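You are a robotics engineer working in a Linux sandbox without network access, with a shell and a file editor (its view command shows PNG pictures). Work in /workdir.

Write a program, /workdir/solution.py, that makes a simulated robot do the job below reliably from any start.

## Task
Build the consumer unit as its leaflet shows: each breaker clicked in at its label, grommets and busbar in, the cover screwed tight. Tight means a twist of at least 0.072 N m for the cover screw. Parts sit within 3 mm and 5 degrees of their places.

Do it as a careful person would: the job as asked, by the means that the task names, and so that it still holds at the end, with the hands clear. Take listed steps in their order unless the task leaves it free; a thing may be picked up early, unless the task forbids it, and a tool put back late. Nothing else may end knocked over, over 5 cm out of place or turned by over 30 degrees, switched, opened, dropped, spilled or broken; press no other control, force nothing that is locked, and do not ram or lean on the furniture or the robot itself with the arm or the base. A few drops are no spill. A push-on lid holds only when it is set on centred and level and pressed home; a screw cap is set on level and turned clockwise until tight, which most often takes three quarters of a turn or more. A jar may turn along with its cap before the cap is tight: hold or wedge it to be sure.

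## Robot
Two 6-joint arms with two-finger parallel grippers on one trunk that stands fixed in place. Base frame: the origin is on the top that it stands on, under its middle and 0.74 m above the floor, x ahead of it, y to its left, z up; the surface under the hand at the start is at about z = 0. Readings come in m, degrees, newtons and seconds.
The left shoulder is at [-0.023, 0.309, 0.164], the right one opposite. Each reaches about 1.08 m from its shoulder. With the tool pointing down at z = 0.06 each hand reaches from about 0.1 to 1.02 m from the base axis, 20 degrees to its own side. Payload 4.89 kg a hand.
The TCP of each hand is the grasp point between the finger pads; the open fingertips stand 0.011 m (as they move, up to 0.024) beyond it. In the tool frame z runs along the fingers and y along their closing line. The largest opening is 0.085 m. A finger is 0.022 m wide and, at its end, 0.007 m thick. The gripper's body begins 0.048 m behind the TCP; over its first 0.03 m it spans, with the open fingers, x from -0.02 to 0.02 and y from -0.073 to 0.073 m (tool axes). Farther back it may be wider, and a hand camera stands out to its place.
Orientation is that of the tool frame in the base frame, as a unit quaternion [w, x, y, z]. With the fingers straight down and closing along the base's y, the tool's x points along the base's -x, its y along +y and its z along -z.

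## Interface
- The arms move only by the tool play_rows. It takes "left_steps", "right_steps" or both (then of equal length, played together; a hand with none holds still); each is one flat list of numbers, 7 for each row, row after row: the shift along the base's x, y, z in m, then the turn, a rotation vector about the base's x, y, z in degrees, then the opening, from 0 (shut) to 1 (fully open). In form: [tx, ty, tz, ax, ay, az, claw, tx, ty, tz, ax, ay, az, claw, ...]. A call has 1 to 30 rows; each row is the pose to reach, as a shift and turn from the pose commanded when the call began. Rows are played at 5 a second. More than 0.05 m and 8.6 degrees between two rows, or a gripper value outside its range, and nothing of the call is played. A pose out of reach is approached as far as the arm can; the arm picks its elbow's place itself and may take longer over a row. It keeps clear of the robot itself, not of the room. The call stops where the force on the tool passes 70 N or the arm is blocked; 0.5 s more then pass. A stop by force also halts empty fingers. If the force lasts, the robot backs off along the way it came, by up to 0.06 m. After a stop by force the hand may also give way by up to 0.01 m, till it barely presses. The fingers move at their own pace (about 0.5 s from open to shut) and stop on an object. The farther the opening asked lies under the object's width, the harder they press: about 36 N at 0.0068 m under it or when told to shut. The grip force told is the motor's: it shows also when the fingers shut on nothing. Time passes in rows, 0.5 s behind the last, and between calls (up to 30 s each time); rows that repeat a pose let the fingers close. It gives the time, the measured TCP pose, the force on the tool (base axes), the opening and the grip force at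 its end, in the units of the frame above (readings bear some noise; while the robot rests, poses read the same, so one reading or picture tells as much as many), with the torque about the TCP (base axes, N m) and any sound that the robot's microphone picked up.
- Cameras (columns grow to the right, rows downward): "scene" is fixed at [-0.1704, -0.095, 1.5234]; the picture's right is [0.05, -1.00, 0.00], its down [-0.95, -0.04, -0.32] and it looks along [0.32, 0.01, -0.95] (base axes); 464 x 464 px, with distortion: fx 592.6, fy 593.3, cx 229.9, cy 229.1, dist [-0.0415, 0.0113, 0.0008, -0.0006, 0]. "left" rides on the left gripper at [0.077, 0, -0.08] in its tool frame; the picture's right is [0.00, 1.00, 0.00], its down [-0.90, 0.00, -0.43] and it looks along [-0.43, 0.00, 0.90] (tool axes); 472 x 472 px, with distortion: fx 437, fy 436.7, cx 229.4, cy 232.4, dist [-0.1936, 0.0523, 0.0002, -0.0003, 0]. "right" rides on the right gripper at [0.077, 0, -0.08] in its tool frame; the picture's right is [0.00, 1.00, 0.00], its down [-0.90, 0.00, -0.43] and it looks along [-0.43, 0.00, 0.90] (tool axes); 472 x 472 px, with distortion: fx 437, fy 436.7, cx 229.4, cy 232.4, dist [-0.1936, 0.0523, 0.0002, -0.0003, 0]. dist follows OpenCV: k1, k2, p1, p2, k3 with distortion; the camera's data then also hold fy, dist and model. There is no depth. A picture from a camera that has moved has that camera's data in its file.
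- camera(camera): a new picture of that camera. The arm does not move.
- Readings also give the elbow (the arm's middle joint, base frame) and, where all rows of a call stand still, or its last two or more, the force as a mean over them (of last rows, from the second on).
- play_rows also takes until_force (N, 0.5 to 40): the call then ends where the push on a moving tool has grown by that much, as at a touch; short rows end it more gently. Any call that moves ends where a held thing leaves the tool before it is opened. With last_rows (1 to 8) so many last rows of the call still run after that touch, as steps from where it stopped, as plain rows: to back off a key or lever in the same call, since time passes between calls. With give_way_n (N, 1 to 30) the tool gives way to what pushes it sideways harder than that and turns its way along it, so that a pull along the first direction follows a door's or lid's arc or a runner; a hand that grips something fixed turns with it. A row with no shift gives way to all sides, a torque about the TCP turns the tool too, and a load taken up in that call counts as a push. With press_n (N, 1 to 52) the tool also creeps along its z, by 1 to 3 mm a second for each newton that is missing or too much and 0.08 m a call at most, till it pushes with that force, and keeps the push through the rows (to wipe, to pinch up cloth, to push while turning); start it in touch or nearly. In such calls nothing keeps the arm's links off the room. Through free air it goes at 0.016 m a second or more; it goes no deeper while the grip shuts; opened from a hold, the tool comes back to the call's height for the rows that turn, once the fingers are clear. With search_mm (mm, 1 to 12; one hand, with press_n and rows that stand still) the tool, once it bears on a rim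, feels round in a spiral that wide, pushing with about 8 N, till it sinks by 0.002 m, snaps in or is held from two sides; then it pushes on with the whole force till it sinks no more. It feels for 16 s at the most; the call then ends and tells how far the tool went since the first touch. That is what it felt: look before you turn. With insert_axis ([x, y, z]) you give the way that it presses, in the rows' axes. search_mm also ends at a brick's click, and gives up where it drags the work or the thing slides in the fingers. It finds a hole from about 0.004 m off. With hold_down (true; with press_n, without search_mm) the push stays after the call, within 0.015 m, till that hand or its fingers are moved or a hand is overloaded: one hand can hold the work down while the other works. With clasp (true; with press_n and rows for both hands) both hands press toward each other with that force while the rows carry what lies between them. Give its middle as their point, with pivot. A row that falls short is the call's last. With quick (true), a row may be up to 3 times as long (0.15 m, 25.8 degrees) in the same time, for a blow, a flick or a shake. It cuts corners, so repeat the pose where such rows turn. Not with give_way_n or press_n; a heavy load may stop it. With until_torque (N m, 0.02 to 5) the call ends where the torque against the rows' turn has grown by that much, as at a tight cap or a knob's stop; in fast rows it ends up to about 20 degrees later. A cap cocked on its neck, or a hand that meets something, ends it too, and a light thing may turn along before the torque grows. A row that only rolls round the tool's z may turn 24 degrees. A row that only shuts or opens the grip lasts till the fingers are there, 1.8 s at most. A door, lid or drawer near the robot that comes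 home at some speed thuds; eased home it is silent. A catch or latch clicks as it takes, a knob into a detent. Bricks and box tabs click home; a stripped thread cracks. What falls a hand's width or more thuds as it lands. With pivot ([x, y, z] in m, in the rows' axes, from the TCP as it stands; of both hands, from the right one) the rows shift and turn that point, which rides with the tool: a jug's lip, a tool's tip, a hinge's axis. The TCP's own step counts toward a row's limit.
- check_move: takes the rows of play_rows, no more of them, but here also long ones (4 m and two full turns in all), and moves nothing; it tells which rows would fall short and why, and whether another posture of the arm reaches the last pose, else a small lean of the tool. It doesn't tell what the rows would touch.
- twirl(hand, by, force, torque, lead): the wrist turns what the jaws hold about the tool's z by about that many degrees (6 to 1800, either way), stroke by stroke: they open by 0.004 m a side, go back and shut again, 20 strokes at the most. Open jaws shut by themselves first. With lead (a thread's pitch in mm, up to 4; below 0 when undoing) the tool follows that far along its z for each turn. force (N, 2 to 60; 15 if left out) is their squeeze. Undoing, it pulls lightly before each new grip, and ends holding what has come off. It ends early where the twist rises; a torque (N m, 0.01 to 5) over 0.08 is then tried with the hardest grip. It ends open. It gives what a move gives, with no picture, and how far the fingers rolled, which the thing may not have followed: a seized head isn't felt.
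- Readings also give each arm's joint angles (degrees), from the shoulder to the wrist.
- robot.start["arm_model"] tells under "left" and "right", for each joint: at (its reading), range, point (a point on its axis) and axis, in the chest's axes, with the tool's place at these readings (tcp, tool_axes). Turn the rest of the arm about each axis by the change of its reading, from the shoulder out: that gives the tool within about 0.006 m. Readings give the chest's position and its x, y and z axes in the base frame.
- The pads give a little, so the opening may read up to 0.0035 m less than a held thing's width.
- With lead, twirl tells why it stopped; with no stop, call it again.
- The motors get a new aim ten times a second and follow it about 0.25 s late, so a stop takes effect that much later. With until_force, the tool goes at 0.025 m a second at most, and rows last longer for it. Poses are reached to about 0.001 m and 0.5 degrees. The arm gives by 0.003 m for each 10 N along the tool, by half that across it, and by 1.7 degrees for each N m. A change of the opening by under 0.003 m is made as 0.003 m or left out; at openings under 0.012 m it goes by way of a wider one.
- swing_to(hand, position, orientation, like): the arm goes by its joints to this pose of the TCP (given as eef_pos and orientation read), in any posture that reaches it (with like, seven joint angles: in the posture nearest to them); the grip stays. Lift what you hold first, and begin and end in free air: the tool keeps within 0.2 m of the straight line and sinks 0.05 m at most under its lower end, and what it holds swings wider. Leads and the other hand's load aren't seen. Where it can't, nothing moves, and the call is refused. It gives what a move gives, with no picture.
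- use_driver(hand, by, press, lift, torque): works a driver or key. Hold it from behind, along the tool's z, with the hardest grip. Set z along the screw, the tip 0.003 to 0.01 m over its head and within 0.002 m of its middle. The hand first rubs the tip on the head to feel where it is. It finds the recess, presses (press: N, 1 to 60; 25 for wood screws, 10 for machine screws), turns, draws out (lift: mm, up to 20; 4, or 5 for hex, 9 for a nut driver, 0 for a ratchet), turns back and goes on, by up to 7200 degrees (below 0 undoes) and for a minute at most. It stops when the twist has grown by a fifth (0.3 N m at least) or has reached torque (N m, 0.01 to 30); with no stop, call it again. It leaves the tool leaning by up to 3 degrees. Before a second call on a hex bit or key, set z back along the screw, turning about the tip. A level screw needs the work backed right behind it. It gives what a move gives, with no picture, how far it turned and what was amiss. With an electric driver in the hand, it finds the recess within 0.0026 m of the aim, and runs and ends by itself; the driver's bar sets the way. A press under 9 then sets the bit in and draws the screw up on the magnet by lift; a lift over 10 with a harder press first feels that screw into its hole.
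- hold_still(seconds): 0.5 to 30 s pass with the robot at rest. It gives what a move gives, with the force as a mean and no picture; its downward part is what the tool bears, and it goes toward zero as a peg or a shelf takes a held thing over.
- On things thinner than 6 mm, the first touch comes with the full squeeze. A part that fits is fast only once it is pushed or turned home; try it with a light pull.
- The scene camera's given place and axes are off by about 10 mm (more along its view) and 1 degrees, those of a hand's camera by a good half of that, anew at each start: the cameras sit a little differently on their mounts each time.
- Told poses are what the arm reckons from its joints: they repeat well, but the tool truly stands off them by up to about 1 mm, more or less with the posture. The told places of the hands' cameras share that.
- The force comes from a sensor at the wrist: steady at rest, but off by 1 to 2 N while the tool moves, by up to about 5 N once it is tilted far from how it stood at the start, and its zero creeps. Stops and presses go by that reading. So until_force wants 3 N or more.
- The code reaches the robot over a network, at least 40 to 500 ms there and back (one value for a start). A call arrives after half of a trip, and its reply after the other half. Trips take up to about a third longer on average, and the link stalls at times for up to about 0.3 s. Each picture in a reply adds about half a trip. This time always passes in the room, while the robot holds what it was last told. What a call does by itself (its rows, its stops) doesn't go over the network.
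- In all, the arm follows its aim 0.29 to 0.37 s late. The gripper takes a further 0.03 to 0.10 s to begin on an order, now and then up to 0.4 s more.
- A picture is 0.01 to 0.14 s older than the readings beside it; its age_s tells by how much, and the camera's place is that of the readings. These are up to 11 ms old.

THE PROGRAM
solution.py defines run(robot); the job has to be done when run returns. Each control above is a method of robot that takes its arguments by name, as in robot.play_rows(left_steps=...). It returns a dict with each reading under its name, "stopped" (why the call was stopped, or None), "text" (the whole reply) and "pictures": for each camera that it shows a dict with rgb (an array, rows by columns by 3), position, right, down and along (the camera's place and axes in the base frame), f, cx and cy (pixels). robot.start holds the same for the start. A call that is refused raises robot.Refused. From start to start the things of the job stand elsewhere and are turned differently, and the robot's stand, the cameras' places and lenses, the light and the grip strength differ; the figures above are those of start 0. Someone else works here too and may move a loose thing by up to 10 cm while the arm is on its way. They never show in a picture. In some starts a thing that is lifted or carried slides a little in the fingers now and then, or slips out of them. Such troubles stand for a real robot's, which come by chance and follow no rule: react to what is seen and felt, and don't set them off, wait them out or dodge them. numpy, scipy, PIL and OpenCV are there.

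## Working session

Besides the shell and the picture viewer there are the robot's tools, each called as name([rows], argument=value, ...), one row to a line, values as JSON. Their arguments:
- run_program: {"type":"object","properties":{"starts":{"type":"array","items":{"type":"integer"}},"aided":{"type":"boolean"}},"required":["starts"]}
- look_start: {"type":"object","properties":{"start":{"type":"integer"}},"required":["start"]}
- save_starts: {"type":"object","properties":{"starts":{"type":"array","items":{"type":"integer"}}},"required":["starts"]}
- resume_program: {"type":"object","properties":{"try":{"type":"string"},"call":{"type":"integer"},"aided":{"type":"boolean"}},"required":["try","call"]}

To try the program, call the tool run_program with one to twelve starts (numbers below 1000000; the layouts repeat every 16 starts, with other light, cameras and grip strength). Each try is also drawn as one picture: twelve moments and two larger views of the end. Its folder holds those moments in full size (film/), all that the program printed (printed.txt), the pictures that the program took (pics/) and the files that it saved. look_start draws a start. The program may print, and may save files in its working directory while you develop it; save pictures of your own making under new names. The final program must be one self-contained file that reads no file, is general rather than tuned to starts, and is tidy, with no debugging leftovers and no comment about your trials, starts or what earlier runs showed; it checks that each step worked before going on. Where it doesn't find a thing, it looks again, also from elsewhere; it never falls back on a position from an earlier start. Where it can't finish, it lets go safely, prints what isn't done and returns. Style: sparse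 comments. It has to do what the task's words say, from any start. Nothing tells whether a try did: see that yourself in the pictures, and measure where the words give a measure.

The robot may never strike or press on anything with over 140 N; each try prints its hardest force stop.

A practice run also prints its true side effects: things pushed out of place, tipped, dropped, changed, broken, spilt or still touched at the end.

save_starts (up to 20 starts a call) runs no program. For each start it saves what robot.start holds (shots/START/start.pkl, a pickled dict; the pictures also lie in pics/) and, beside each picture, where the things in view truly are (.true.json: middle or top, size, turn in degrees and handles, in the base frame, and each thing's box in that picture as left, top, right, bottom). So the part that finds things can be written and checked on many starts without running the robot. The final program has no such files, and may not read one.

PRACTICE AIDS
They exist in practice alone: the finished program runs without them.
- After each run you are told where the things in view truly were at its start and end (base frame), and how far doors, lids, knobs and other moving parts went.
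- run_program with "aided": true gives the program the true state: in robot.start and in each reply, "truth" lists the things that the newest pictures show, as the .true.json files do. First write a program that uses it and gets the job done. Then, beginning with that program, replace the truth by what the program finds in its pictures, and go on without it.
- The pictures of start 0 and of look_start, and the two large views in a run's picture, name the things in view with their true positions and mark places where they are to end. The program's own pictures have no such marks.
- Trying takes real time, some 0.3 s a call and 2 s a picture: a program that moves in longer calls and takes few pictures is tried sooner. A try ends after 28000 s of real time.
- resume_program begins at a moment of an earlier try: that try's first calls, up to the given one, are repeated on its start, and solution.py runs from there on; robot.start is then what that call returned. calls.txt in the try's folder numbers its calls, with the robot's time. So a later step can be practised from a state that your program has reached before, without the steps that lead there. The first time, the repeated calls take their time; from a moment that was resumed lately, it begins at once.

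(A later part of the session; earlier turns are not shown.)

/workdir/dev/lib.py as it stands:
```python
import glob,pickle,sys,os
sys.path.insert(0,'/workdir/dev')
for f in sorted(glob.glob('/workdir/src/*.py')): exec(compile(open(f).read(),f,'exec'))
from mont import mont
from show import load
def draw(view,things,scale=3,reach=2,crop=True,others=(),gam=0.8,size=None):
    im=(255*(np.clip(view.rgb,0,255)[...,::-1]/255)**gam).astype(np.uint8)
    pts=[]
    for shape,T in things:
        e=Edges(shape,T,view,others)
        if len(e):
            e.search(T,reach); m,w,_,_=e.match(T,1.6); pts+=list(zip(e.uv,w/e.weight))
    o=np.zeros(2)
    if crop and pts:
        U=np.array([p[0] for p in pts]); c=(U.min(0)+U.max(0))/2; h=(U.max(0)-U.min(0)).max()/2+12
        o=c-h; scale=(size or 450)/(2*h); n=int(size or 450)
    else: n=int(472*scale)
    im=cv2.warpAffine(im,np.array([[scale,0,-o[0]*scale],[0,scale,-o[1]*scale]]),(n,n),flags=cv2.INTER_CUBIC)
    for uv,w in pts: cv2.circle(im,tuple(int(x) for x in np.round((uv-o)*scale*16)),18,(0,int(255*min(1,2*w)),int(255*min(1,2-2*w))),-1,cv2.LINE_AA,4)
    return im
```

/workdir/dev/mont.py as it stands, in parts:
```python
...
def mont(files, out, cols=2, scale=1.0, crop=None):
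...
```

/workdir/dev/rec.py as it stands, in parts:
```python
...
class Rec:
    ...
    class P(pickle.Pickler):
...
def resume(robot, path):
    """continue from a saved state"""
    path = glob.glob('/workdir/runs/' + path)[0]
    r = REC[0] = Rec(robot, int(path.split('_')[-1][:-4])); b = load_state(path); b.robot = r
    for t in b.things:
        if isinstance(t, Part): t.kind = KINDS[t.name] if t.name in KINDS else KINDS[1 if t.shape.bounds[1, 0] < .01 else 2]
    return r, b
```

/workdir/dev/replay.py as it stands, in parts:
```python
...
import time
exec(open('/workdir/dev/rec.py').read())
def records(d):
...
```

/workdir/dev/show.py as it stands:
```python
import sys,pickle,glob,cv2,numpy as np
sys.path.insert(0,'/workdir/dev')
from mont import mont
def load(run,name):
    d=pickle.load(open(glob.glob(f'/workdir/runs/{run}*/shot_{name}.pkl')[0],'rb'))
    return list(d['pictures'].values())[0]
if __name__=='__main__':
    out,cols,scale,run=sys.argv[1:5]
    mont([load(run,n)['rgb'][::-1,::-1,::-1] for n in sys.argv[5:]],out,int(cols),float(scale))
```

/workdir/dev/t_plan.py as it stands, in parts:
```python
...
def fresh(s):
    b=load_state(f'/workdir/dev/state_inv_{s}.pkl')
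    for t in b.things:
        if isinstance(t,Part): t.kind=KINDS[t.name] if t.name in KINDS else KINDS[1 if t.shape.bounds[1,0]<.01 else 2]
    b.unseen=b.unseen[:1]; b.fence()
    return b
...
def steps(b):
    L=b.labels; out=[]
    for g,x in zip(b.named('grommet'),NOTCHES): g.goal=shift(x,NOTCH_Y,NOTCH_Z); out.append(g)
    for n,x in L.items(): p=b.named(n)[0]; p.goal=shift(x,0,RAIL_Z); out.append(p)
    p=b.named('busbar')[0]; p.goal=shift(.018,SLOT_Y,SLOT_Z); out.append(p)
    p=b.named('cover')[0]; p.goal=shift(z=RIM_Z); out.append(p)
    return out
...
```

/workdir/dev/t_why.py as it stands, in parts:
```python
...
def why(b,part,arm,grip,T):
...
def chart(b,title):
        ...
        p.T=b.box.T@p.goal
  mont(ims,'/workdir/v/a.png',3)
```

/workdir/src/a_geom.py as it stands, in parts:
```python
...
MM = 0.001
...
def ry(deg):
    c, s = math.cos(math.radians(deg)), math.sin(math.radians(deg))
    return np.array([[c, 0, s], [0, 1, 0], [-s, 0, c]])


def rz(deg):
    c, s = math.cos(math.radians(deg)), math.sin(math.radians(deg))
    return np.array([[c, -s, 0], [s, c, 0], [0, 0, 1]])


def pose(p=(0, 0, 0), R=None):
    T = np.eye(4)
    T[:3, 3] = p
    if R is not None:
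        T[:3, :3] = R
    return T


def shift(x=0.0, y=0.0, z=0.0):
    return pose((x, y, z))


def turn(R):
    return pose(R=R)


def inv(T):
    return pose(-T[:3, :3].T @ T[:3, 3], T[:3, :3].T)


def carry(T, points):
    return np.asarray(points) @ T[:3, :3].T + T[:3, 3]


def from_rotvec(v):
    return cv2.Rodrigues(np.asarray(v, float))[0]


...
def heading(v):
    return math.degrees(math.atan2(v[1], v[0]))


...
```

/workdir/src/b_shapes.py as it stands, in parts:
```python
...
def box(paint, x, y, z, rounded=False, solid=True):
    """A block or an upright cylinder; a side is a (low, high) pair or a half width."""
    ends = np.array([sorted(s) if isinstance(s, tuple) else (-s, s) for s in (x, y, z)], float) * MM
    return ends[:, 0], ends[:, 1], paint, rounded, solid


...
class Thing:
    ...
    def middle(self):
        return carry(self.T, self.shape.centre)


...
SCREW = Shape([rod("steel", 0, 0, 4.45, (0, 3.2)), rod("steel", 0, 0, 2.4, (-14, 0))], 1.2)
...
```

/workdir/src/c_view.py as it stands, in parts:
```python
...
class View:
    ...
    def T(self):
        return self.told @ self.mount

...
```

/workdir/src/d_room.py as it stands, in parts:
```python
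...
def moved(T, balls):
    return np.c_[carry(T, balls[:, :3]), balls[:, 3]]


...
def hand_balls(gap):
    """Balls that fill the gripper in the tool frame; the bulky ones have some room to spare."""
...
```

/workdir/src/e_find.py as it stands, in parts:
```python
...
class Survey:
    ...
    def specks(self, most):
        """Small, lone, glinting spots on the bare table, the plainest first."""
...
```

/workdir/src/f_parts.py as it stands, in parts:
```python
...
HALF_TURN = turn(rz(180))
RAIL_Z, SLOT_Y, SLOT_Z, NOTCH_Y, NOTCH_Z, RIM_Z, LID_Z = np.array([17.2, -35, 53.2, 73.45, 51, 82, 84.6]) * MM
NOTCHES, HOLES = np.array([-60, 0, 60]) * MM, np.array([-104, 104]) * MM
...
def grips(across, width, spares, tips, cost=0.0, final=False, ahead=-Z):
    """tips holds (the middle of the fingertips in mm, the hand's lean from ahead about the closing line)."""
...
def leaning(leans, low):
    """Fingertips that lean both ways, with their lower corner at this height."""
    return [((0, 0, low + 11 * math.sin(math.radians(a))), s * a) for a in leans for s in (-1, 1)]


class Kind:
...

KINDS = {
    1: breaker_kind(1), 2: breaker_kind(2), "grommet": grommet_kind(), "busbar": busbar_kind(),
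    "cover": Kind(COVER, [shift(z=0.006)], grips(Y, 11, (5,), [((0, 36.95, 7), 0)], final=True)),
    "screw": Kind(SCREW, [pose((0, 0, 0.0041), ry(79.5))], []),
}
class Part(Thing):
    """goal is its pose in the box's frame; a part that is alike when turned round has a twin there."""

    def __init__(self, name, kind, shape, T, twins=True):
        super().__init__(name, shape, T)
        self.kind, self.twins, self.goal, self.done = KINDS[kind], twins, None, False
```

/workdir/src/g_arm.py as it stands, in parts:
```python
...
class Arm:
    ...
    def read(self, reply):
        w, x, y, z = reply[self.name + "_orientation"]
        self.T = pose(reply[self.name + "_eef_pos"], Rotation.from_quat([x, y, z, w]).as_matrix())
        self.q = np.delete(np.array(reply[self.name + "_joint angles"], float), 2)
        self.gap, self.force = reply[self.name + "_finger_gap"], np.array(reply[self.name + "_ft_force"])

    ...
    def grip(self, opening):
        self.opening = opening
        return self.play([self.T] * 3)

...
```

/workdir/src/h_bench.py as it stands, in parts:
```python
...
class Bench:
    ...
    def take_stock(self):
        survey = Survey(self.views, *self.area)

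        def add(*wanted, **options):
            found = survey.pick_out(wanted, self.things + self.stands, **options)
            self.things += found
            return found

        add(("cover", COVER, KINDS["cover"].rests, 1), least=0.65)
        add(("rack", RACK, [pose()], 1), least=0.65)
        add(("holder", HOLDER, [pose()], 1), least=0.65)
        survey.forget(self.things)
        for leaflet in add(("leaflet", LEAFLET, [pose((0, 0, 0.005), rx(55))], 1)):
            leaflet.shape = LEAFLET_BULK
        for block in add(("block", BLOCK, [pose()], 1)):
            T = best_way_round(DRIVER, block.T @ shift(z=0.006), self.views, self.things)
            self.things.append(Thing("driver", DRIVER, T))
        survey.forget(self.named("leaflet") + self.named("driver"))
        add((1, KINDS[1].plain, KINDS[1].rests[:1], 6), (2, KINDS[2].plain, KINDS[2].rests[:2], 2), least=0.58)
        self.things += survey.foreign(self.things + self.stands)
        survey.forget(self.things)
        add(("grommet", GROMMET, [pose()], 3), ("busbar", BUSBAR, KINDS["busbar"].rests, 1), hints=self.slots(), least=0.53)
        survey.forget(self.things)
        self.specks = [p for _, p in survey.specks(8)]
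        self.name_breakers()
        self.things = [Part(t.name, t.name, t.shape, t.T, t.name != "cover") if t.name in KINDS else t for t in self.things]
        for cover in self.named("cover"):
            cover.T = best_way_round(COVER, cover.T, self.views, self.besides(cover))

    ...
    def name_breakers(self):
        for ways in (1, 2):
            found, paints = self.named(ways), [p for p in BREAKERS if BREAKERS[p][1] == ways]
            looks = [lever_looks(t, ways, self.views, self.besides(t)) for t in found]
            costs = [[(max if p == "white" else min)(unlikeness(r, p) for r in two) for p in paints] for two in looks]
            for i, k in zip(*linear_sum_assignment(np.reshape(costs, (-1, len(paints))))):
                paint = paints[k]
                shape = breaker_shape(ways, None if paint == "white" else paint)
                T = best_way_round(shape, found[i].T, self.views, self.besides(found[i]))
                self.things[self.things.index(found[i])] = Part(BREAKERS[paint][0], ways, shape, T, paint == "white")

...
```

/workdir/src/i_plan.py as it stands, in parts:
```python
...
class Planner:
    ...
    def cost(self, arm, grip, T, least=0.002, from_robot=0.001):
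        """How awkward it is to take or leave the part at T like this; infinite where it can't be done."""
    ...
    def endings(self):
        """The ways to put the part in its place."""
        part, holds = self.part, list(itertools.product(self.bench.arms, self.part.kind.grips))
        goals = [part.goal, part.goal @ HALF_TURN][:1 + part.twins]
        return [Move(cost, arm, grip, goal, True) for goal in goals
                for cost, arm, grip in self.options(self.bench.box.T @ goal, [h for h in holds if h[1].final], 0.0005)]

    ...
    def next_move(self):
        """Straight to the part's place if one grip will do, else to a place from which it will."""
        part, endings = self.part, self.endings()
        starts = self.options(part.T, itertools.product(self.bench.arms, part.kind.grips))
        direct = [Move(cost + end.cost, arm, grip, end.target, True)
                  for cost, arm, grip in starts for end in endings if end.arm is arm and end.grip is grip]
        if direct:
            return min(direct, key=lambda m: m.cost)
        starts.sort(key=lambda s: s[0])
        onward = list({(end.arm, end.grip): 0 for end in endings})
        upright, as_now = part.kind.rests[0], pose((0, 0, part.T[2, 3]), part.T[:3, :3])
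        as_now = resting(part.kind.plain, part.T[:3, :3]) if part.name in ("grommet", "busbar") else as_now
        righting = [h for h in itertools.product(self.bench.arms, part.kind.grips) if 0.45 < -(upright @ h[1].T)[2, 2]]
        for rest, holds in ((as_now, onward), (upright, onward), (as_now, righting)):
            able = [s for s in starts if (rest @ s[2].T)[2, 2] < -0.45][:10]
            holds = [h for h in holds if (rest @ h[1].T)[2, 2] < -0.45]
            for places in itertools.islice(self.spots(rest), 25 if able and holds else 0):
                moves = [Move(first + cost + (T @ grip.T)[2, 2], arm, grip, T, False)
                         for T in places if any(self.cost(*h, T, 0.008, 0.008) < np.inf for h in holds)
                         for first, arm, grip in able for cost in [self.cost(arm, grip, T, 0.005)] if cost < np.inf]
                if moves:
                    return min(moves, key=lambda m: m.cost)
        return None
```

```bash
cd /workdir && cat dev/t_det.py dev/t_inv.py dev/mont.py; python3 - <<'E'
import json,glob
for s in range(16):
    seen={}
    for f in glob.glob(f'/workdir/shots/{s}/pics/*.true.json'):
        for t in json.load(open(f))['things']:
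            if t['name']=='cover screw': seen[tuple(t['centre'])]=(t['centre'],t.get('yaw'),t.get('tilt'))
    print(s,list(seen.values()))
E
head -c 1500 runs/008_start1/printed.txt; ls runs/008_start1 runs/008_start1/pics | head -30
```

```text
from replay import *
import json
def truth(s):
    seen={}
    for f in glob.glob(f'/workdir/shots/{s}/pics/*.true.json'):
        for t in json.load(open(f))['things']: seen[(t['name'],tuple(t.get('centre',[])))]=t
    return [t for t in seen.values() if 'centre' in t and 'way bar' not in t['name'] and 'shaft' not in t['name']]
def setup(s):
    b,vs=views_of(f'00[78]_start{s}')
    for a,(m,T) in zip(b.arms,pickle.load(open(f'/workdir/dev/cal_{s}.pkl','rb'))): a.mount[:]=m; a.box=T
    return b,vs
def resting(shape,R,lift=0.0):
    return pose((0,0,lift-(shape.corners@R[2]).min()),R)
if __name__=='__main__':
  for s in map(int,sys.argv[1:]):
    b,vs=setup(s); t=time.time(); y0=b.arms[0].box[1,3]
    S=Survey(vs,(-0.06,y0-0.58),(0.7,y0+0.58)); tr=truth(s)
    B1,B2=breaker_shape(1,None),breaker_shape(2,None); I=np.eye(3)
    for name,sh,rest,n in [('leaf',LEAFLET,pose((0,0,.005),rx(55)),3),('cover',COVER,shift(z=.006),3),('rack',RACK,pose(),3),('holder',HOLDER,pose(),3),('block',BLOCK,pose(),3),
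        ('B1',B1,pose(),10),('B2',B2,pose(),4),('B2ly',B2,resting(B2,ry(90)),4),('grom',GROMMET,pose(),8),('bus',BUSBAR,pose(),4),('busly',BUSBAR,resting(BUSBAR,rx(90)),4)]:
        t=time.time(); f=S.sweep(sh,rest,n); t1=time.time()-t; o=[]
        for sc,T in f:
            T,s2,c=fit(sh,T,vs,reaches=(5,3,2,2)); m=carry(T,sh.centre); k=min(tr,key=lambda q:np.linalg.norm(q['centre']-m)); d=np.linalg.norm(k['centre']-m)
            o.append(f"{sc:.2f}/{s2:.2f} "+(f"{k['name'][:6]}{d*1000:.0f}" if d<0.012 else f"({m[0]:.2f},{m[1]:.2f})"))
        print(s,name,'%.1f %.1f'%(t1,time.time()-t-t1),' | '.join(o),flush=True)
from t_det import *
N={}
for s in map(int,sys.argv[1:]):
    b,vs=setup(s); t=time.time(); y0=b.arms[0].box[1,3]; b.views=vs; b.area=(-0.06,y0-0.58),(0.67,y0+0.62)
    b.box=Thing('box',BASE,blend(b.arms[0].box,b.arms[1].box,.5)); b.things=[b.box]; b.take_stock(); L=b.read_labels()
    b.unseen += [block_out(1500, (y / MM, y / MM + s_ * 1000), 200) for (_, y), s_ in zip(b.area, (-1, 1))]; b.floor=0.1
    o=[]
    for k in truth(s):
        if 'screw' in k['name']: continue
        p=min(b.things,key=lambda q:np.linalg.norm(k['centre']-(q.middle if q.name!='leaflet' else carry(q.T,LEAFLET.centre))))
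        d=np.linalg.norm((k['centre']-(p.middle if p.name!='leaflet' else carry(p.T,LEAFLET.centre))))
        dy=wrap(heading(p.T[:3,0])-k['yaw']) if k['tilt']<10 else 0
        if getattr(p,'twins',0): dy=wrap(2*dy)/2
        if p.name not in k['name'] or d>(0.003 if p.name!='leaflet' else .015) or abs(dy)>3: o.append(f"{k['name']}~{p.name} {d*1000:.0f} {dy:.0f}")
    print(s,len([t for t in b.things if isinstance(t,Part)]),len([t for t in b.things if t.name!='foreign']),o,list(np.round(np.array(list(L.values()))*1000))==[-72,-36,-9,9,27,45,63,81],'%.0f s'%(time.time()-t),flush=True)
    b.views=[]; b.labels=L; b.robot.n=s; os.chdir('/workdir/dev'); save_state(b,'inv')
import sys, cv2, numpy as np
def mont(files, out, cols=2, scale=1.0, crop=None):
    ims=[]
    for f in files:
        im=cv2.imread(f) if isinstance(f,str) else f
        if crop: im=im[crop[1]:crop[3],crop[0]:crop[2]]
        im=cv2.resize(im,None,fx=scale,fy=scale,interpolation=cv2.INTER_CUBIC if scale>=1 else cv2.INTER_AREA)
        ims.append(im)
    h=max(i.shape[0] for i in ims); w=max(i.shape[1] for i in ims)
    rows=(len(ims)+cols-1)//cols
    M=np.zeros((rows*h,cols*w,3),np.uint8)
    for k,i in enumerate(ims):
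        M[k//cols*h:k//cols*h+i.shape[0],k%cols*w:k%cols*w+i.shape[1]]=i
    cv2.imwrite(out,M)
if __name__=='__main__':
    mont(sys.argv[4:],sys.argv[1],int(sys.argv[2]),float(sys.argv[3]))
0 []
1 [([0.254, 0.265, 0.003], 82.0, 80)]
2 []
3 []
4 []
5 []
6 [([0.164, 0.397, 0.003], 156.0, 80)]
7 [([0.203, 0.388, 0.004], 22.0, 79)]
8 [([0.132, 0.289, 0.004], 148.0, 79), ([0.175, 0.241, 0.004], 69.0, 79)]
9 [([0.259, 0.364, 0.004], 175.0, 79), ([0.142, 0.307, 0.003], -107.0, 80)]
10 []
11 [([0.245, 0.405, 0.003], 84.0, 80)]
12 [([0.182, 0.401, 0.003], 50.0, 80)]
13 [([0.254, 0.447, 0.004], 133.0, 79)]
14 []
15 []
left [array([0.83, 0.76, 0.68, 0.78, 0.76, 0.78]), array([0.79, 0.67, 0.63, 0.71, 0.73, 0.69])] [ 3.56587753e-01 -1.59559738e-02  7.59746441e-05] [ 0.80732621 -1.01974732  3.09087596] [-0.15929535 -0.07324125  0.58129381]
right [array([0.77, 0.77, 0.8 , 0.75, 0.75]), array([0.68, 0.72, 0.7 , 0.71, 0.66])] [ 3.54165493e-01 -1.39793698e-02  7.64059063e-05] [-2.5313148   5.75785993  3.62622612] [0.26705972 0.16764932 0.13484932]
done 54 87.0 55.42949986457825
runs/008_start1:
calls.txt
film
film.png
log.txt
pics
printed.txt
rec.pkl
solution.py
state_survey_54.pkl

runs/008_start1/pics:
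000_left.json
000_left.png
000_right.json
000_right.png
000_scene.json
000_scene.png
005_left.json
005_left.png
008_left.json
008_left.png
010_left.json
010_left.png
013_left.json
013_left.png
015_left.json
015_left.png
018_left.json
018_left.png
```

```bash
cd /workdir && python3 - <<'E'
import re
s=open('src/f_parts.py').read()
s=s.replace('''KINDS = {
    1:''','''def screw_kind():
    lying = pose((0, 0, 0.0041), ry(79.5))
    tips = [(carry(inv(lying), np.array([x, 0, z]) * MM) / MM, lean) for x, z, lean in ((8, 0.5, 0), (8.5, 2, -8))]
    return Kind(SCREW, [lying], grips(Y, 8.9, (5,), [(t * [1, 0, 1], a) for t, a in (((p[[0, 1, 2]]), a) for p, a in tips)], final=True, ahead=-lying[2, :3]))


KINDS = {
    1:''')
s=s.replace('''Kind(SCREW, [pose((0, 0, 0.0041), ry(79.5))], [])''','screw_kind()')
s=s.replace('''    lying = pose((0, 0, 0.0041), ry(79.5))
    tips = [(carry(inv(lying), np.array([x, 0, z]) * MM) / MM, lean) for x, z, lean in ((8, 0.5, 0), (8.5, 2, -8))]
    return Kind(SCREW, [lying], grips(Y, 8.9, (5,), [(t * [1, 0, 1], a) for t, a in (((p[[0, 1, 2]]), a) for p, a in tips)], final=True, ahead=-lying[2, :3]))
''','''    lying = pose((0, 0, 0.0041), ry(79.5))
    tips = [(carry(inv(lying), np.array([8, 0, 0.5]) * MM) / MM, 0)]
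    return Kind(SCREW, [lying], grips(Y, 8.9, (5,), tips, final=True, ahead=-lying[2, :3]))
''')
s=s.replace('''    """goal is its pose in the box's frame; a part that is alike when turned round has a twin there."""

    def __init__(self, name, kind, shape, T, twins=True):
        super().__init__(name, shape, T)
        self.kind, self.twins, self.goal, self.done = KINDS[kind], twins, None, False''','''    """goal is its pose in the box's frame, where it may stand in so many ways, evenly turned about z."""

    def __init__(self, name, kind, shape, T, ways):
        super().__init__(name, shape, T)
        self.kind, self.ways, self.goal, self.done = KINDS[kind], ways, None, False''')
open('src/f_parts.py','w').write(s)
s=open('src/i_plan.py').read()
s=s.replace("goals = [part.goal, part.goal @ HALF_TURN][:1 + part.twins]","goals = [part.goal @ turn(rz(360 * k / part.ways)) for k in range(part.ways)]")
s=s.replace('''if part.name in ("grommet", "busbar") else as_now''','''if part.name in ("grommet", "busbar") else as_now''')
open('src/i_plan.py','w').write(s)
s=open('src/h_bench.py').read()
s=s.replace('t.T, t.name != "cover")','t.T, 1 + (t.name != "cover"))').replace('shape, T, paint == "white")','shape, T, 1 + (paint == "white"))')
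open('src/h_bench.py','w').write(s)
s=open('dev/rec.py').read()
s=s.replace("""        if isinstance(t, Part): t.kind""","""        if isinstance(t, Part) and hasattr(t, 'twins'): t.ways = 1 + t.twins
        if isinstance(t, Part): t.kind""")
open('dev/rec.py','w').write(s)
s=open('dev/t_plan.py').read()
s=s.replace("""        if isinstance(t,Part): t.kind""","""        if isinstance(t, Part) and hasattr(t, 'twins'): t.ways = 1 + t.twins
        if isinstance(t,Part): t.kind""")
open('dev/t_plan.py','w').write(s)
E
cat > dev/t_screw.py <<'E'
from t_why import *
for s in map(int,sys.argv[1:]):
    b=fresh(s); t=time.time(); o=[]
    for p in steps(b): p.T=b.box.T@p.goal
    sc=[Part('screw','screw',SCREW,pose(p*[1,1,0],rz(a))@KINDS['screw'].rests[0],24) for p,a in zip(b.specks[:2],(40*s,100+70*s))]
    b.things+=sc
    for p,x in zip(sc,HOLES):
        p.goal=shift(x,0,LID_Z+0.007); P=Planner(b,p); E=P.endings()
        w=f'{np.round(p.middle[:2],2)} ends '+' '.join(f"{a.name[0]}{[round(heading((b.box.T@e.target@e.grip.T)[:3,2])) for e in E if e.arm is a and e.grip is g]}" for a in b.arms for g in p.kind.grips)
        for k in range(3):
            m=Planner(b,p).next_move()
            if m is None: w+=':NONE'; break
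            w+=f':{m.arm.name[0]}'+(f'({m.cost:.1f})' if m.final else '')
            if m.final: break
            p.T=m.target
        p.T=b.box.T@p.goal; print(s,w,flush=True)
E
cd dev; export OMP_NUM_THREADS=1 OPENBLAS_NUM_THREADS=1; (python3 t_screw.py 0 1 2 3 4 5 6 7 > o1 2>&1 &  python3 t_screw.py 8 9 10 11 12 13 14 15 > o2 2>&1; wait); cat o1 o2
```

```text
0 [0.17 0.47] ends l[-90, -120, -105] l[-90, -120, -105] r[] r[]:NONE
0 [0.13 0.23] ends l[] l[] r[90] r[90]:r(1.0)
1 [0.25 0.26] ends l[-90, -120, -105] l[-90, -120, -105] r[] r[]:r:l(0.9)
1 [0.12 0.23] ends l[] l[] r[90, 105] r[90, 105]:r(1.0)
2 [0.16 0.18] ends l[-90, -120, -105] l[-90, -120, -105] r[] r[]:r:l(0.9)
2 [0.15 0.35] ends l[] l[] r[90, 105] r[90, 105]:NONE
3 [0.08 0.19] ends l[-89, -104] l[-89, -119, -104] r[] r[]:r:l(0.9)
3 [0.12 0.32] ends l[] l[] r[105] r[105]:NONE
4 [0.13 0.21] ends l[-90, -120, -105] l[-90, -120, -105] r[] r[]:r:l(0.9)
4 [0.19 0.35] ends l[] l[] r[90, 105] r[90, 105]:NONE
5 [0.16 0.32] ends l[-90, -120, -105] l[-90, -120, -105] r[] r[]:NONE
5 [0.13 0.26] ends l[] l[] r[90, 105] r[90, 105]:r(1.0)
6 [0.17 0.4 ] ends l[-90, -120, -105] l[-90, -120, -105] r[] r[]:NONE
6 [0.09 0.27] ends l[] l[] r[90, 105] r[90, 105]:r(1.0)
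7 [0.08 0.27] ends l[-90, -120, -105] l[-90, -120, -105] r[] r[]:r:l(0.9)
7 [0.2  0.39] ends l[] l[] r[90] r[90]:NONE
8 [0.13 0.29] ends l[-90, -105] l[-90, -120, -105] r[] r[]:r:l(0.9)
8 [0.52 0.65] ends l[] l[] r[105] r[105]:NONE
9 [0.26 0.36] ends l[-90, -105] l[-90, -120, -105] r[] r[]:r:l(0.9)
9 [0.13 0.31] ends l[] l[] r[105] r[105]:r(1.2)
10 [0.07 0.32] ends l[-90, -120, -105] l[-90, -120, -105] r[] r[]:NONE
10 [0.16 0.33] ends l[] l[] r[90] r[90]:NONE
11 [0.25 0.4 ] ends l[-90, -120, -105] l[-90, -120, -105] r[] r[]:r:l(0.9)
11 [0.25 0.28] ends l[] l[] r[90, 105] r[90, 105]:NONE
12 [0.18 0.4 ] ends l[-90, -120, -105] l[-90, -120, -105] r[] r[]:NONE
12 [0.13 0.22] ends l[] l[] r[90, 105] r[90, 105]:r(1.0)
13 [0.26 0.44] ends l[-90, -120, -105] l[-90, -120, -105] r[] r[]:NONE
13 [0.09 0.25] ends l[] l[] r[90, 105] r[90, 105]:r(1.0)
14 [0.09 0.12] ends l[] l[] r[-75, -60] r[-90, -75, -120, -105]:r(1.0)
14 [0.05 0.08] ends l[] l[] r[] r[90, 105, 120]:NONE
15 [0.07 0.2 ] ends l[-90, -120, -105] l[-90, -120, -105] r[] r[]:r:l(0.9)
15 [0.16 0.24] ends l[] l[] r[90, 105] r[90, 105]:r(1.5)
```

```bash
cd /workdir && python3 - <<'E'
s=open('src/f_parts.py').read()
s=s.replace('''    tips = [(carry(inv(lying), np.array([8, 0, 0.5]) * MM) / MM, 0)]
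    return Kind(SCREW, [lying], grips(Y, 8.9, (5,), tips, final=True, ahead=-lying[2, :3]))
''','''    holds = grips(Y, 8.9, (5,), [((8, 0, 0.5), 0)], final=True)
    holds += grips(Y, 8.9, (5,), [((1.6 - 11 * math.cos(math.radians(a)) * np.sign(a), 0, z), a)
                                  for (_, _, z), a in leaning((20, 35, 50), 0.5)], 0.3)
    holds += grips(X, 17.5, (5,), [((-5.3, -11 * math.cos(math.radians(a)) * np.sign(-a), z), a)
                                   for (_, _, z), a in leaning((0.01, 20, 35, 50), 0.5)], 1.0)
    for grip in holds:
        grip.T = inv(lying) @ grip.T
    return Kind(SCREW, [lying], holds)
''')
open('src/f_parts.py','w').write(s)
E
cd dev; python3 - <<'E'
from lib import *
k=KINDS['screw']
for g in k.grips[::2]:
    T=k.rests[0]@g.T; B=moved(T,hand_balls(g.width-.002)); B0=B[B[:,3]==0]
    print(np.round(T[:3,2],2),np.round(B0[B0[:,2]<B0[:,2].min()+1e-4][:,:3].mean(0)/MM,1),round((B[:,2]-B[:,3]).min()/MM,1))
E
```

```text
[ 0.  0. -1.] [ 8.  -0.   0.5] 0.5
[ 0.34  0.   -0.94] [1.6 0.  0.5] 0.5
[-0.34  0.   -0.94] [1.6 0.  0.5] 0.5
[ 0.57  0.   -0.82] [1.6 0.  0.5] 0.5
[-0.57  0.   -0.82] [1.6 0.  0.5] 0.5
[ 0.77  0.   -0.64] [1.6 0.  0.5] -2.7
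[-0.77  0.   -0.64] [1.6 0.  0.5] 0.5
[-0. -0. -1.] [ -5.3 -11.    0.5] 0.5
[-0.  0. -1.] [-5.3 11.   0.5] 0.5
[-0.   -0.34 -0.94] [-5.3  0.   0.5] 0.5
[-0.    0.34 -0.94] [-5.3 -0.   0.5] 0.5
[ 0.   -0.57 -0.82] [-5.3 -0.   0.5] 0.5
[ 0.    0.57 -0.82] [-5.3  0.   0.5] 0.5
[ 0.   -0.77 -0.64] [-5.3  0.   0.5] -2.7
[ 0.    0.77 -0.64] [-5.3  0.   0.5] 0.5
```

```bash
cd /workdir && python3 - <<'E'
s=open('src/f_parts.py').read()
a=s.index('def screw_kind'); b=s.index('KINDS = {')
s=s[:a]+'''def screw_kind():
    def cornered(x, across):
        edge = 11 * np.cross(Z, across)
        return [([x, 0, 0.5] + np.sign(a) * from_rotvec(math.radians(a) * across) @ edge, a)
                for a in (0, -20, 20, -35, 35, -50, 50)]

    lying = pose((0, 0, 0.0041), ry(79.5))
    holds = grips(Y, 8.9, (5,), [((8, 0, 0.5), 0)], final=True)
    holds += grips(Y, 8.9, (5,), cornered(1.6, Y), 0.3) + grips(X, 17.5, (5,), cornered(-5.3, X), 1.0)
    for grip in holds:
        grip.T = inv(lying) @ grip.T
    return Kind(SCREW, [lying], holds)


'''+s[b:]
open('src/f_parts.py','w').write(s)
E
cd dev; python3 - <<'E'
from lib import *
k=KINDS['screw']
for g in k.grips[::2]:
    T=k.rests[0]@g.T; B=moved(T,hand_balls(g.width-.002)); B0=B[B[:,3]==0]
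    print(np.round(T[:3,2],2),np.round(B0[B0[:,2]<B0[:,2].min()+1e-4][:,:3].mean(0)/MM,1),round((B[:,2]-B[:,3]).min()/MM,1))
E
sed -i "s/w+=f':{m.arm.name\[0\]}'+/w+=f':{m.arm.name[0]}{round(math.degrees(math.acos(min(1,-(p.T@m.grip.T)[2,2]))))}{m.grip.width*1000:.0f}'+/; s/w=f'{np.round(p.middle\[:2\],2)} ends '.*/w=f'{np.round(p.middle[:2],2)}'/" t_screw.py
export OMP_NUM_THREADS=1 OPENBLAS_NUM_THREADS=1; time (python3 t_screw.py 0 1 2 3 4 5 6 7 > o1 2>&1 &  python3 t_screw.py 8 9 10 11 12 13 14 15 > o2 2>&1; wait); cat o1 o2
```

```text
[ 0.  0. -1.] [ 8.  -0.   0.5] 0.5
[ 0.  0. -1.] [ 1.6 -0.   0.5] 0.5
[ 0.34  0.   -0.94] [1.6 0.  0.5] 0.5
[-0.34  0.   -0.94] [1.6 0.  0.5] 0.5
[ 0.57  0.   -0.82] [1.6 0.  0.5] 0.5
[-0.57  0.   -0.82] [1.6 0.  0.5] 0.5
[ 0.77  0.   -0.64] [1.6 0.  0.5] -2.7
[-0.77  0.   -0.64] [1.6 0.  0.5] 0.5
[ 0.  0. -1.] [-5.3  0.   0.5] 0.5
[-0.   -0.34 -0.94] [-5.3  0.   0.5] 0.5
[-0.    0.34 -0.94] [-5.3 -0.   0.5] 0.5
[ 0.   -0.57 -0.82] [-5.3 -0.   0.5] 0.5
[ 0.    0.57 -0.82] [-5.3  0.   0.5] 0.5
[ 0.   -0.77 -0.64] [-5.3  0.   0.5] -2.7
[ 0.    0.77 -0.64] [-5.3  0.   0.5] 0.5
0 [0.17 0.47]:NONE
0 [0.13 0.23]:r09(1.0)
1 [0.25 0.26]:r09:l09(0.9)
1 [0.12 0.23]:r09(1.0)
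2 [0.16 0.18]:r09:l09(0.9)
2 [0.15 0.35]:r3518:r09(1.0)
3 [0.08 0.19]:r09:l09(0.9)
3 [0.12 0.32]:l359:r09(1.0)
4 [0.13 0.21]:r09:l09(0.9)
4 [0.19 0.35]:NONE
5 [0.16 0.32]:r209:l09(0.9)
5 [0.13 0.26]:r09(1.0)
6 [0.17 0.4 ]:NONE
6 [0.09 0.27]:r09(1.0)
7 [0.08 0.27]:r09:l09(0.9)
7 [0.2  0.39]:r2018:r09(1.0)
8 [0.13 0.29]:r09:l09(0.9)
8 [0.52 0.65]:NONE
9 [0.26 0.36]:r09:l09(0.9)
9 [0.13 0.31]:r09(1.2)
10 [0.07 0.32]:NONE
10 [0.16 0.33]:l509:r09(1.0)
11 [0.25 0.4 ]:r09:l09(0.9)
11 [0.25 0.28]:r209:r09(1.0)
12 [0.18 0.4 ]:l509:l09(0.9)
12 [0.13 0.22]:r09(1.0)
13 [0.26 0.44]:NONE
13 [0.09 0.25]:r09(1.0)
14 [0.09 0.12]:r09(1.0)
14 [0.05 0.08]:l509:r09(0.9)
15 [0.07 0.2 ]:r09:l09(0.9)
15 [0.16 0.24]:r09(1.5)
real	0m16.361s
user	0m30.122s
sys	0m0.184s
```

```bash
cd /workdir/dev && cat > t_screw2.py <<'E'
from t_why import *
ims=[]
for s,i in [(0,0),(4,1),(6,0),(10,0),(13,0)]:
    b=fresh(s)
    for p in steps(b): p.T=b.box.T@p.goal
    ims.append(chart(b,str(s))); P=b.specks[i]; print(s,np.round(P,3))
    cv2.circle(ims[-1],(int(240-(P[1]-b.box.T[1,3])*400),int(300-P[0]*400)),3,(0,255,0),-1)
    G=KINDS['screw'].grips
    for a in b.arms:
        for gi in (2,6,10,14,4,8,12):
            row=[]
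            for yaw in range(0,360,30):
                p=Part('screw','screw',SCREW,pose(P*[1,1,0],rz(yaw))@KINDS['screw'].rests[0],24)
                w=[why(b,p,a,g,p.T) for g in G[gi:gi+2]]
                ok=[Planner(b,p).cost(a,g,p.T)<np.inf for g in G[gi:gi+2]]
                row.append('OK' if any(ok) else '/'.join((x or '').replace('ikxxxx','ik').replace('table','t') for x in w)[-14:])
            if gi in (2,6,10,14) and any(r not in('ik/ik','t/ik','ik/t') for r in row): print('  ',a.name[0],[0,20,35,50][(gi-2)//4],' | '.join(row))
mont(ims,'/workdir/v/a.png',3)
E
python3 t_screw2.py
```

```text
0 [0.174 0.472 0.003]
   l 20 ikxx../ikxx.. | ikx.../ikx... | ikx.../ikx... | ikxx../ik | ikx.../ik | ik/ik | ik/ik | ik/ik | ik/ik | ik/ik | ikxx../ikxx.. | ikxx../ikxx..
   l 35 orei-8/forei-8 |  rob4/forei-53 |  rob-23/ik...x | rei5 rob-62/ik | ikxx../ik | ikxxx./ikxxx. | ik/ik | ik/ik | ik/ik | ikxxx./ikxxx. | ikxx../ikxx.. | ikx.../ikx...
   l 50 /forei-26 fl-3 | /forei-63 fl-3 | ei-20 rob-2/ik | ee-7 rob-35/ik | ikx.../ik | ikxxx./ik | ikxxx./ikxxx. | ikxxx./ikxxx. | ikxxx./ikxxx. | ikxxx./ikxxx. | ikxx../ikxx.. | /forei-19 fl-3
   r 0 ik..xx/ik..xx | ik..xx/ik..xx | ik..xx/ik..xx | ik..xx/ik..xx | ik..xx/ik..xx | ik..xx/ik..xx | ik..xx/ik..xx | ik..x./ik..x. | ik..x./ik..x. | ik..x./ik..x. | ik..x./ik..x. | ik..xx/ik..xx
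   r 20 ik..xx/ik..xx | ik/ik | ik/ik | ik/ik | ik/ik | ik/ik | sing/sing | forei36 rob-76 | forei36 rob-46 | forei27 rob-33 | /forei3 rob-14 | OK
   r 35 ik/ik | ik/ik | ik/ik | ik/ik | ik/ik | ik/ik | forei45 rob-86 | orei39 rob-100 | forei38 rob-68 | holde24 rob-33 | /forei10 rob-1 | orei-7/forei-7
   r 50 ik/ik | ik/ik | ik/ik | ik/ik | ik/ik | ik/ik | ik...x/ik...x | 2 rob-105 fl-3 | 38 rob-51 fl-3 | e4 rob-32 fl-3 | OK | /forei-19 fl-3
4 [0.192 0.356 0.003]
   l 0 ikxx../ikxx.. | ikxx../ik | ikxx../ikxx.. | ikxx../ikxx.. | ikxx../ikxx.. | ikxx../ikxx.. | ikxx../ikxx.. | ikxx../ikxx.. | ikxx../ikxx.. | ikxx../ikxx.. | ikxx../ikxx.. | ikxx../ikxx..
   l 20 ikx.../ikx... | ikx.../ik | ikxx../ik | ikxxx./ik | ik/ik | ik/ik | ik/ik | ik/ik | ikxx../ikxx.. | ikxx../ikxx.. | ikx.../ikx... | ikx.../ikx...
   l 35 holde-2/ik...x | de-5 rob-27/ik | ikx.../ik | ikxx../ik | ik/ik | ik/ik | ik/ik | ikxxx./ikxxx. | ikxx../ikxx.. | ikx.../ikx... | olde-7/holde-7 | olde-4/holde-4
   l 50 holde-5/ik | lde-7 rob-7/ik | de-9 rob-49/ik | ikxx../ik | ikxxx./ikxxx. | ikxxx./ikxxx. | ikxxx./ikxxx. | ikxxx./ikxxx. | ikxx../ikxx.. | 6/rack-17 fl-3 | 9/holde-9 fl-3 | 6/holde-6 fl-3
   r 0 rob-14/holde-2 | olde-8/holde-8 | /holde-10 rob0 | de-10/holde-10 | /holde-8 rob-6 | holde-5 rob-33 | /holde1 rob-16 | olde-5/holde-5 | holde-10 rob-0 | de-10/holde-10 | rob-4/holde-10 | rob-30/holde-7
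   r 20 OK | olde-2/holde-2 | ik...x/ik | ik...x/ik...x | holde-9 rob-53 | holde-9 rob-76 | holde-8 rob-34 | holde-9 rob-22 | 0/holde-8 rob0 | olde-7/holde-7 | olde-6/holde-6 | 2 rob4/holde-2
   r 35 olde-2/holde-2 | ik..xx/ik..xx | ik/ik | ik/ik | ik.xxx/ik.xxx | holde-5 rob-97 | holde-5 rob-73 | holde-5 rob-16 | olde-7/holde-7 | olde-6/holde-6 | olde-7/holde-7 | olde-4/holde-4
   r 50 ik...x/ik...x | ik/ik | ik/ik | ik/ik | ik/ik | ik...x/ik...x | -0 rob-57 fl-3 | -3 rob-30 fl-3 | -6 rob-42 fl-3 | /cover-39 fl-3 | /cover-18 fl-3 | 6/holde-6 fl-3
6 [0.164 0.395 0.003]
   l 20 ikxx../ikxx.. | ikxx../ikxx.. | ikxx../ikxx.. | ikxxx./ikxxx. | ik/ik | ik/ik | ik/ik | ik/ik | ik/ik | ikxx../ikxx.. | ikxx../ikxx.. | ikxx../ikxx..
   l 35 holde16 rob-10 |  rob-48/ik...x | ikx.../ik | ikxx../ikxx.x | ikxxx./ikxxx. | ik/ik | ik/ik | ikxxx./ikxxx. | ikxx../ikxx.. | ikxx../ikxx.. | ikx.../ikx... | /holde23 rob-5
   l 50 7 rob-1/ik...x | ei-2 rob-24/ik | ei-4 rob-53/ik | ikxx../ik | ikxx../ikxx.x | ik/ik | ikxxx./ikxxx. | ikxxx./ikxxx. | ikxx../ikxx.. | ikx.../ikx... | -12 rob-6 fl-3 | e11 rob-1 fl-3
   r 0 holde28 rob-27 | holde25 rob-15 | holde25 rob-35 | holde29 rob-37 | holde35 rob-18 | holde38 rob-61 | holde31 rob-64 | holde26 rob-22 | holde24 rob-36 | holde27 rob-36 | holde32 rob-15 | holde35 rob-26
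   r 20 /holde26 rob-7 | ik...x/ik...x | ik..xx/ik..xx | ik..xx/ik..xx | ik...x/ik...x | holde28 rob-72 | holde23 rob-72 | holde23 rob-65 | holde26 rob-44 | holde24 rob-23 | holde32 rob-10 | /holde34 rob-7
   r 35 /holde16 rob-4 | ik/ik | ik/ik | ik/ik | ik/ik | ik...x/ik...x | holde25 rob-98 | holde25 rob-55 | holde24 rob-42 | /holde16 rob-8 | /holde16 rob-8 | /holde23 rob-5
   r 50 ik...x/ik...x | ik/ik | ik/ik | ik/ik | ik/ik | ik/ik | 28 rob-88 fl-3 | 28 rob-70 fl-3 | 23 rob-43 fl-3 | -29 rob-7 fl-3 | -19 rob-6 fl-3 | e11 rob-1 fl-3
10 [0.074 0.322 0.003]
   l 20 ikxxx./ikxxx. | ik/ik | ik/ik | ik/ik | ik/ik | ik/ik | ikxxx./ikxxx. | ikxx../ikxx.. | ikxx../ikxx.. | ikxx../ikxx.. | ikxx../ikxx.. | ikxx../ikxx..
   l 35 ikxx../ikxx.x | ikxx../ikxx.. | ikxxx./ikxxx. | ik/ik | ik/ik | ikxxx./ikxxx. | ikxx../ikxx.. | ikxx../ikxx.. | ikx.../ikx... | /rack78 rob-10 | /rack46 rob-23 | ikx.../ikx..x
   l 50 de16 rob-73/ik | ikxx../ikxx.x | ikxxx./ikxxx. | ikxxx./ikxxx. | ikxxx./ikxxx. | ikxxx./ikxxx. | ikxx../ikxx.. | 08 rob-13 fl-3 | 96 rob-25 fl-3 | k66 rob-6 fl-3 |  rob-13/ik...x | ck25 rob-36/ik
   r 0 holde87 rob-46 | holde92 rob-41 | holde87 rob-34 | holde83 rob-77 | holde88 rob-58 | olde100 rob-28 | olde104 rob-47 | olde100 rob-38 | holde88 rob-23 | holde83 rob-36 | holde87 rob-31 | holde92 rob-25
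   r 20 holde49 rob-35 | holde55 rob-52 | holde81 rob-65 | de83 rob-81/ik | holde93 rob-73 | olde103 rob-65 | olde108 rob-48 | olde103 rob-21 | holde94 rob-18 | holde83 rob-13 | /rack73 rob-16 | /rack53 rob-18
   r 35 holde16 rob-18 | holde24 rob-54 | ik...x/ik...x | ik..xx/ik | ik...x/ik...x | olde105 rob-68 | olde111 rob-38 | olde105 rob-15 | /rack95 rob-49 | cover61 rob-10 | /rack46 rob-14 | /rack18 rob-16
   r 50 19 rob-16 fl-3 | ik...x/ik...x | ik/ik | ik/ik | ik/ik | ik...x/ik...x | 15 rob-37 fl-3 | 08 rob-49 fl-3 | 64 rob-44 fl-3 | 24 rob-43 fl-3 | 13 rob-10 fl-3 | 17 rob-14 fl-3
13 [0.254 0.447 0.003]
   l 0 ikxx../ikxx.. | ikxx../ikxx.. | ikxx../ik | ikxx../ikxx.. | ikxx../ikxx.. | ikxx../ikxx.. | ikxx../ikxx.. | ikxx../ikxx.. | ik/ikxx.. | ikxx../ikxx.. | ikxx../ikxx.. | ikxx../ikxx..
   l 20 ei-20/forei-20 | ei-15/forei-22 | ei-17 rob-7/ik | ikx.../ikx... | ikxx../ikxx.. | ikxx.x/ikxx.x | ik/ik | ik/ik | ikxx../ikxx.. | ikxx../ikxx.. | ikx.../ikx... | ei-11/forei-11
   l 35 ei-20/forei-20 | forei-26/ik | forei-37/ik | forei-26 rob-6 | ikxx../ikxx.. | ik/ik | ik/ik | ik/ik | ik/ik | ikxx../ikxx.. | orei-1/forei-1 | orei-5/forei-5
   l 50 /forei-35 fl-3 | forei-40/ik | forei-62/ik | i-37 rob-13/ik | ikx.../ikx..x | ikxxx./ik | ik/ik | ik/ik | ikxxx./ikxxx. | ikxx../ikxx.. | i2/forei2 fl-3 | i0/forei0 fl-3
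   r 0 sing/sing | sing/sing | sing/ik | sing/sing | sing/sing | sing/sing | sing/sing | b1/forei0 rob1 | ik/forei0 rob1 | OK | 2/forei-3 rob2 | /forei-13 rob2
   r 20 ik..xx/ik..xx | ik/ik | ik/ik | ik/ik | ik/ik | ik.xxx/ik.xxx | forei-6 rob-43 | forei-3 rob-18 | k/forei-4 rob3 | forei2/forei2 | orei-4/forei-4 | ei-11/forei-11
   r 35 ik/ik | ik/ik | ik/ik | ik/ik | ik/ik | ik/ik | forei-3 rob-72 | forei-2 rob-41 | k/forei-1 rob0 | OK | orei-1/forei-1 | orei-5/forei-5
   r 50 ik/ik | ik/ik | ik/ik | ik/ik | ik/ik | ik/ik | 3 rob-105 fl-3 | i0 rob-71 fl-3 | e-7 rob-8 fl-3 | /cover-23 fl-3 | r1/cover1 fl-3 | i0/forei0 fl-3
```

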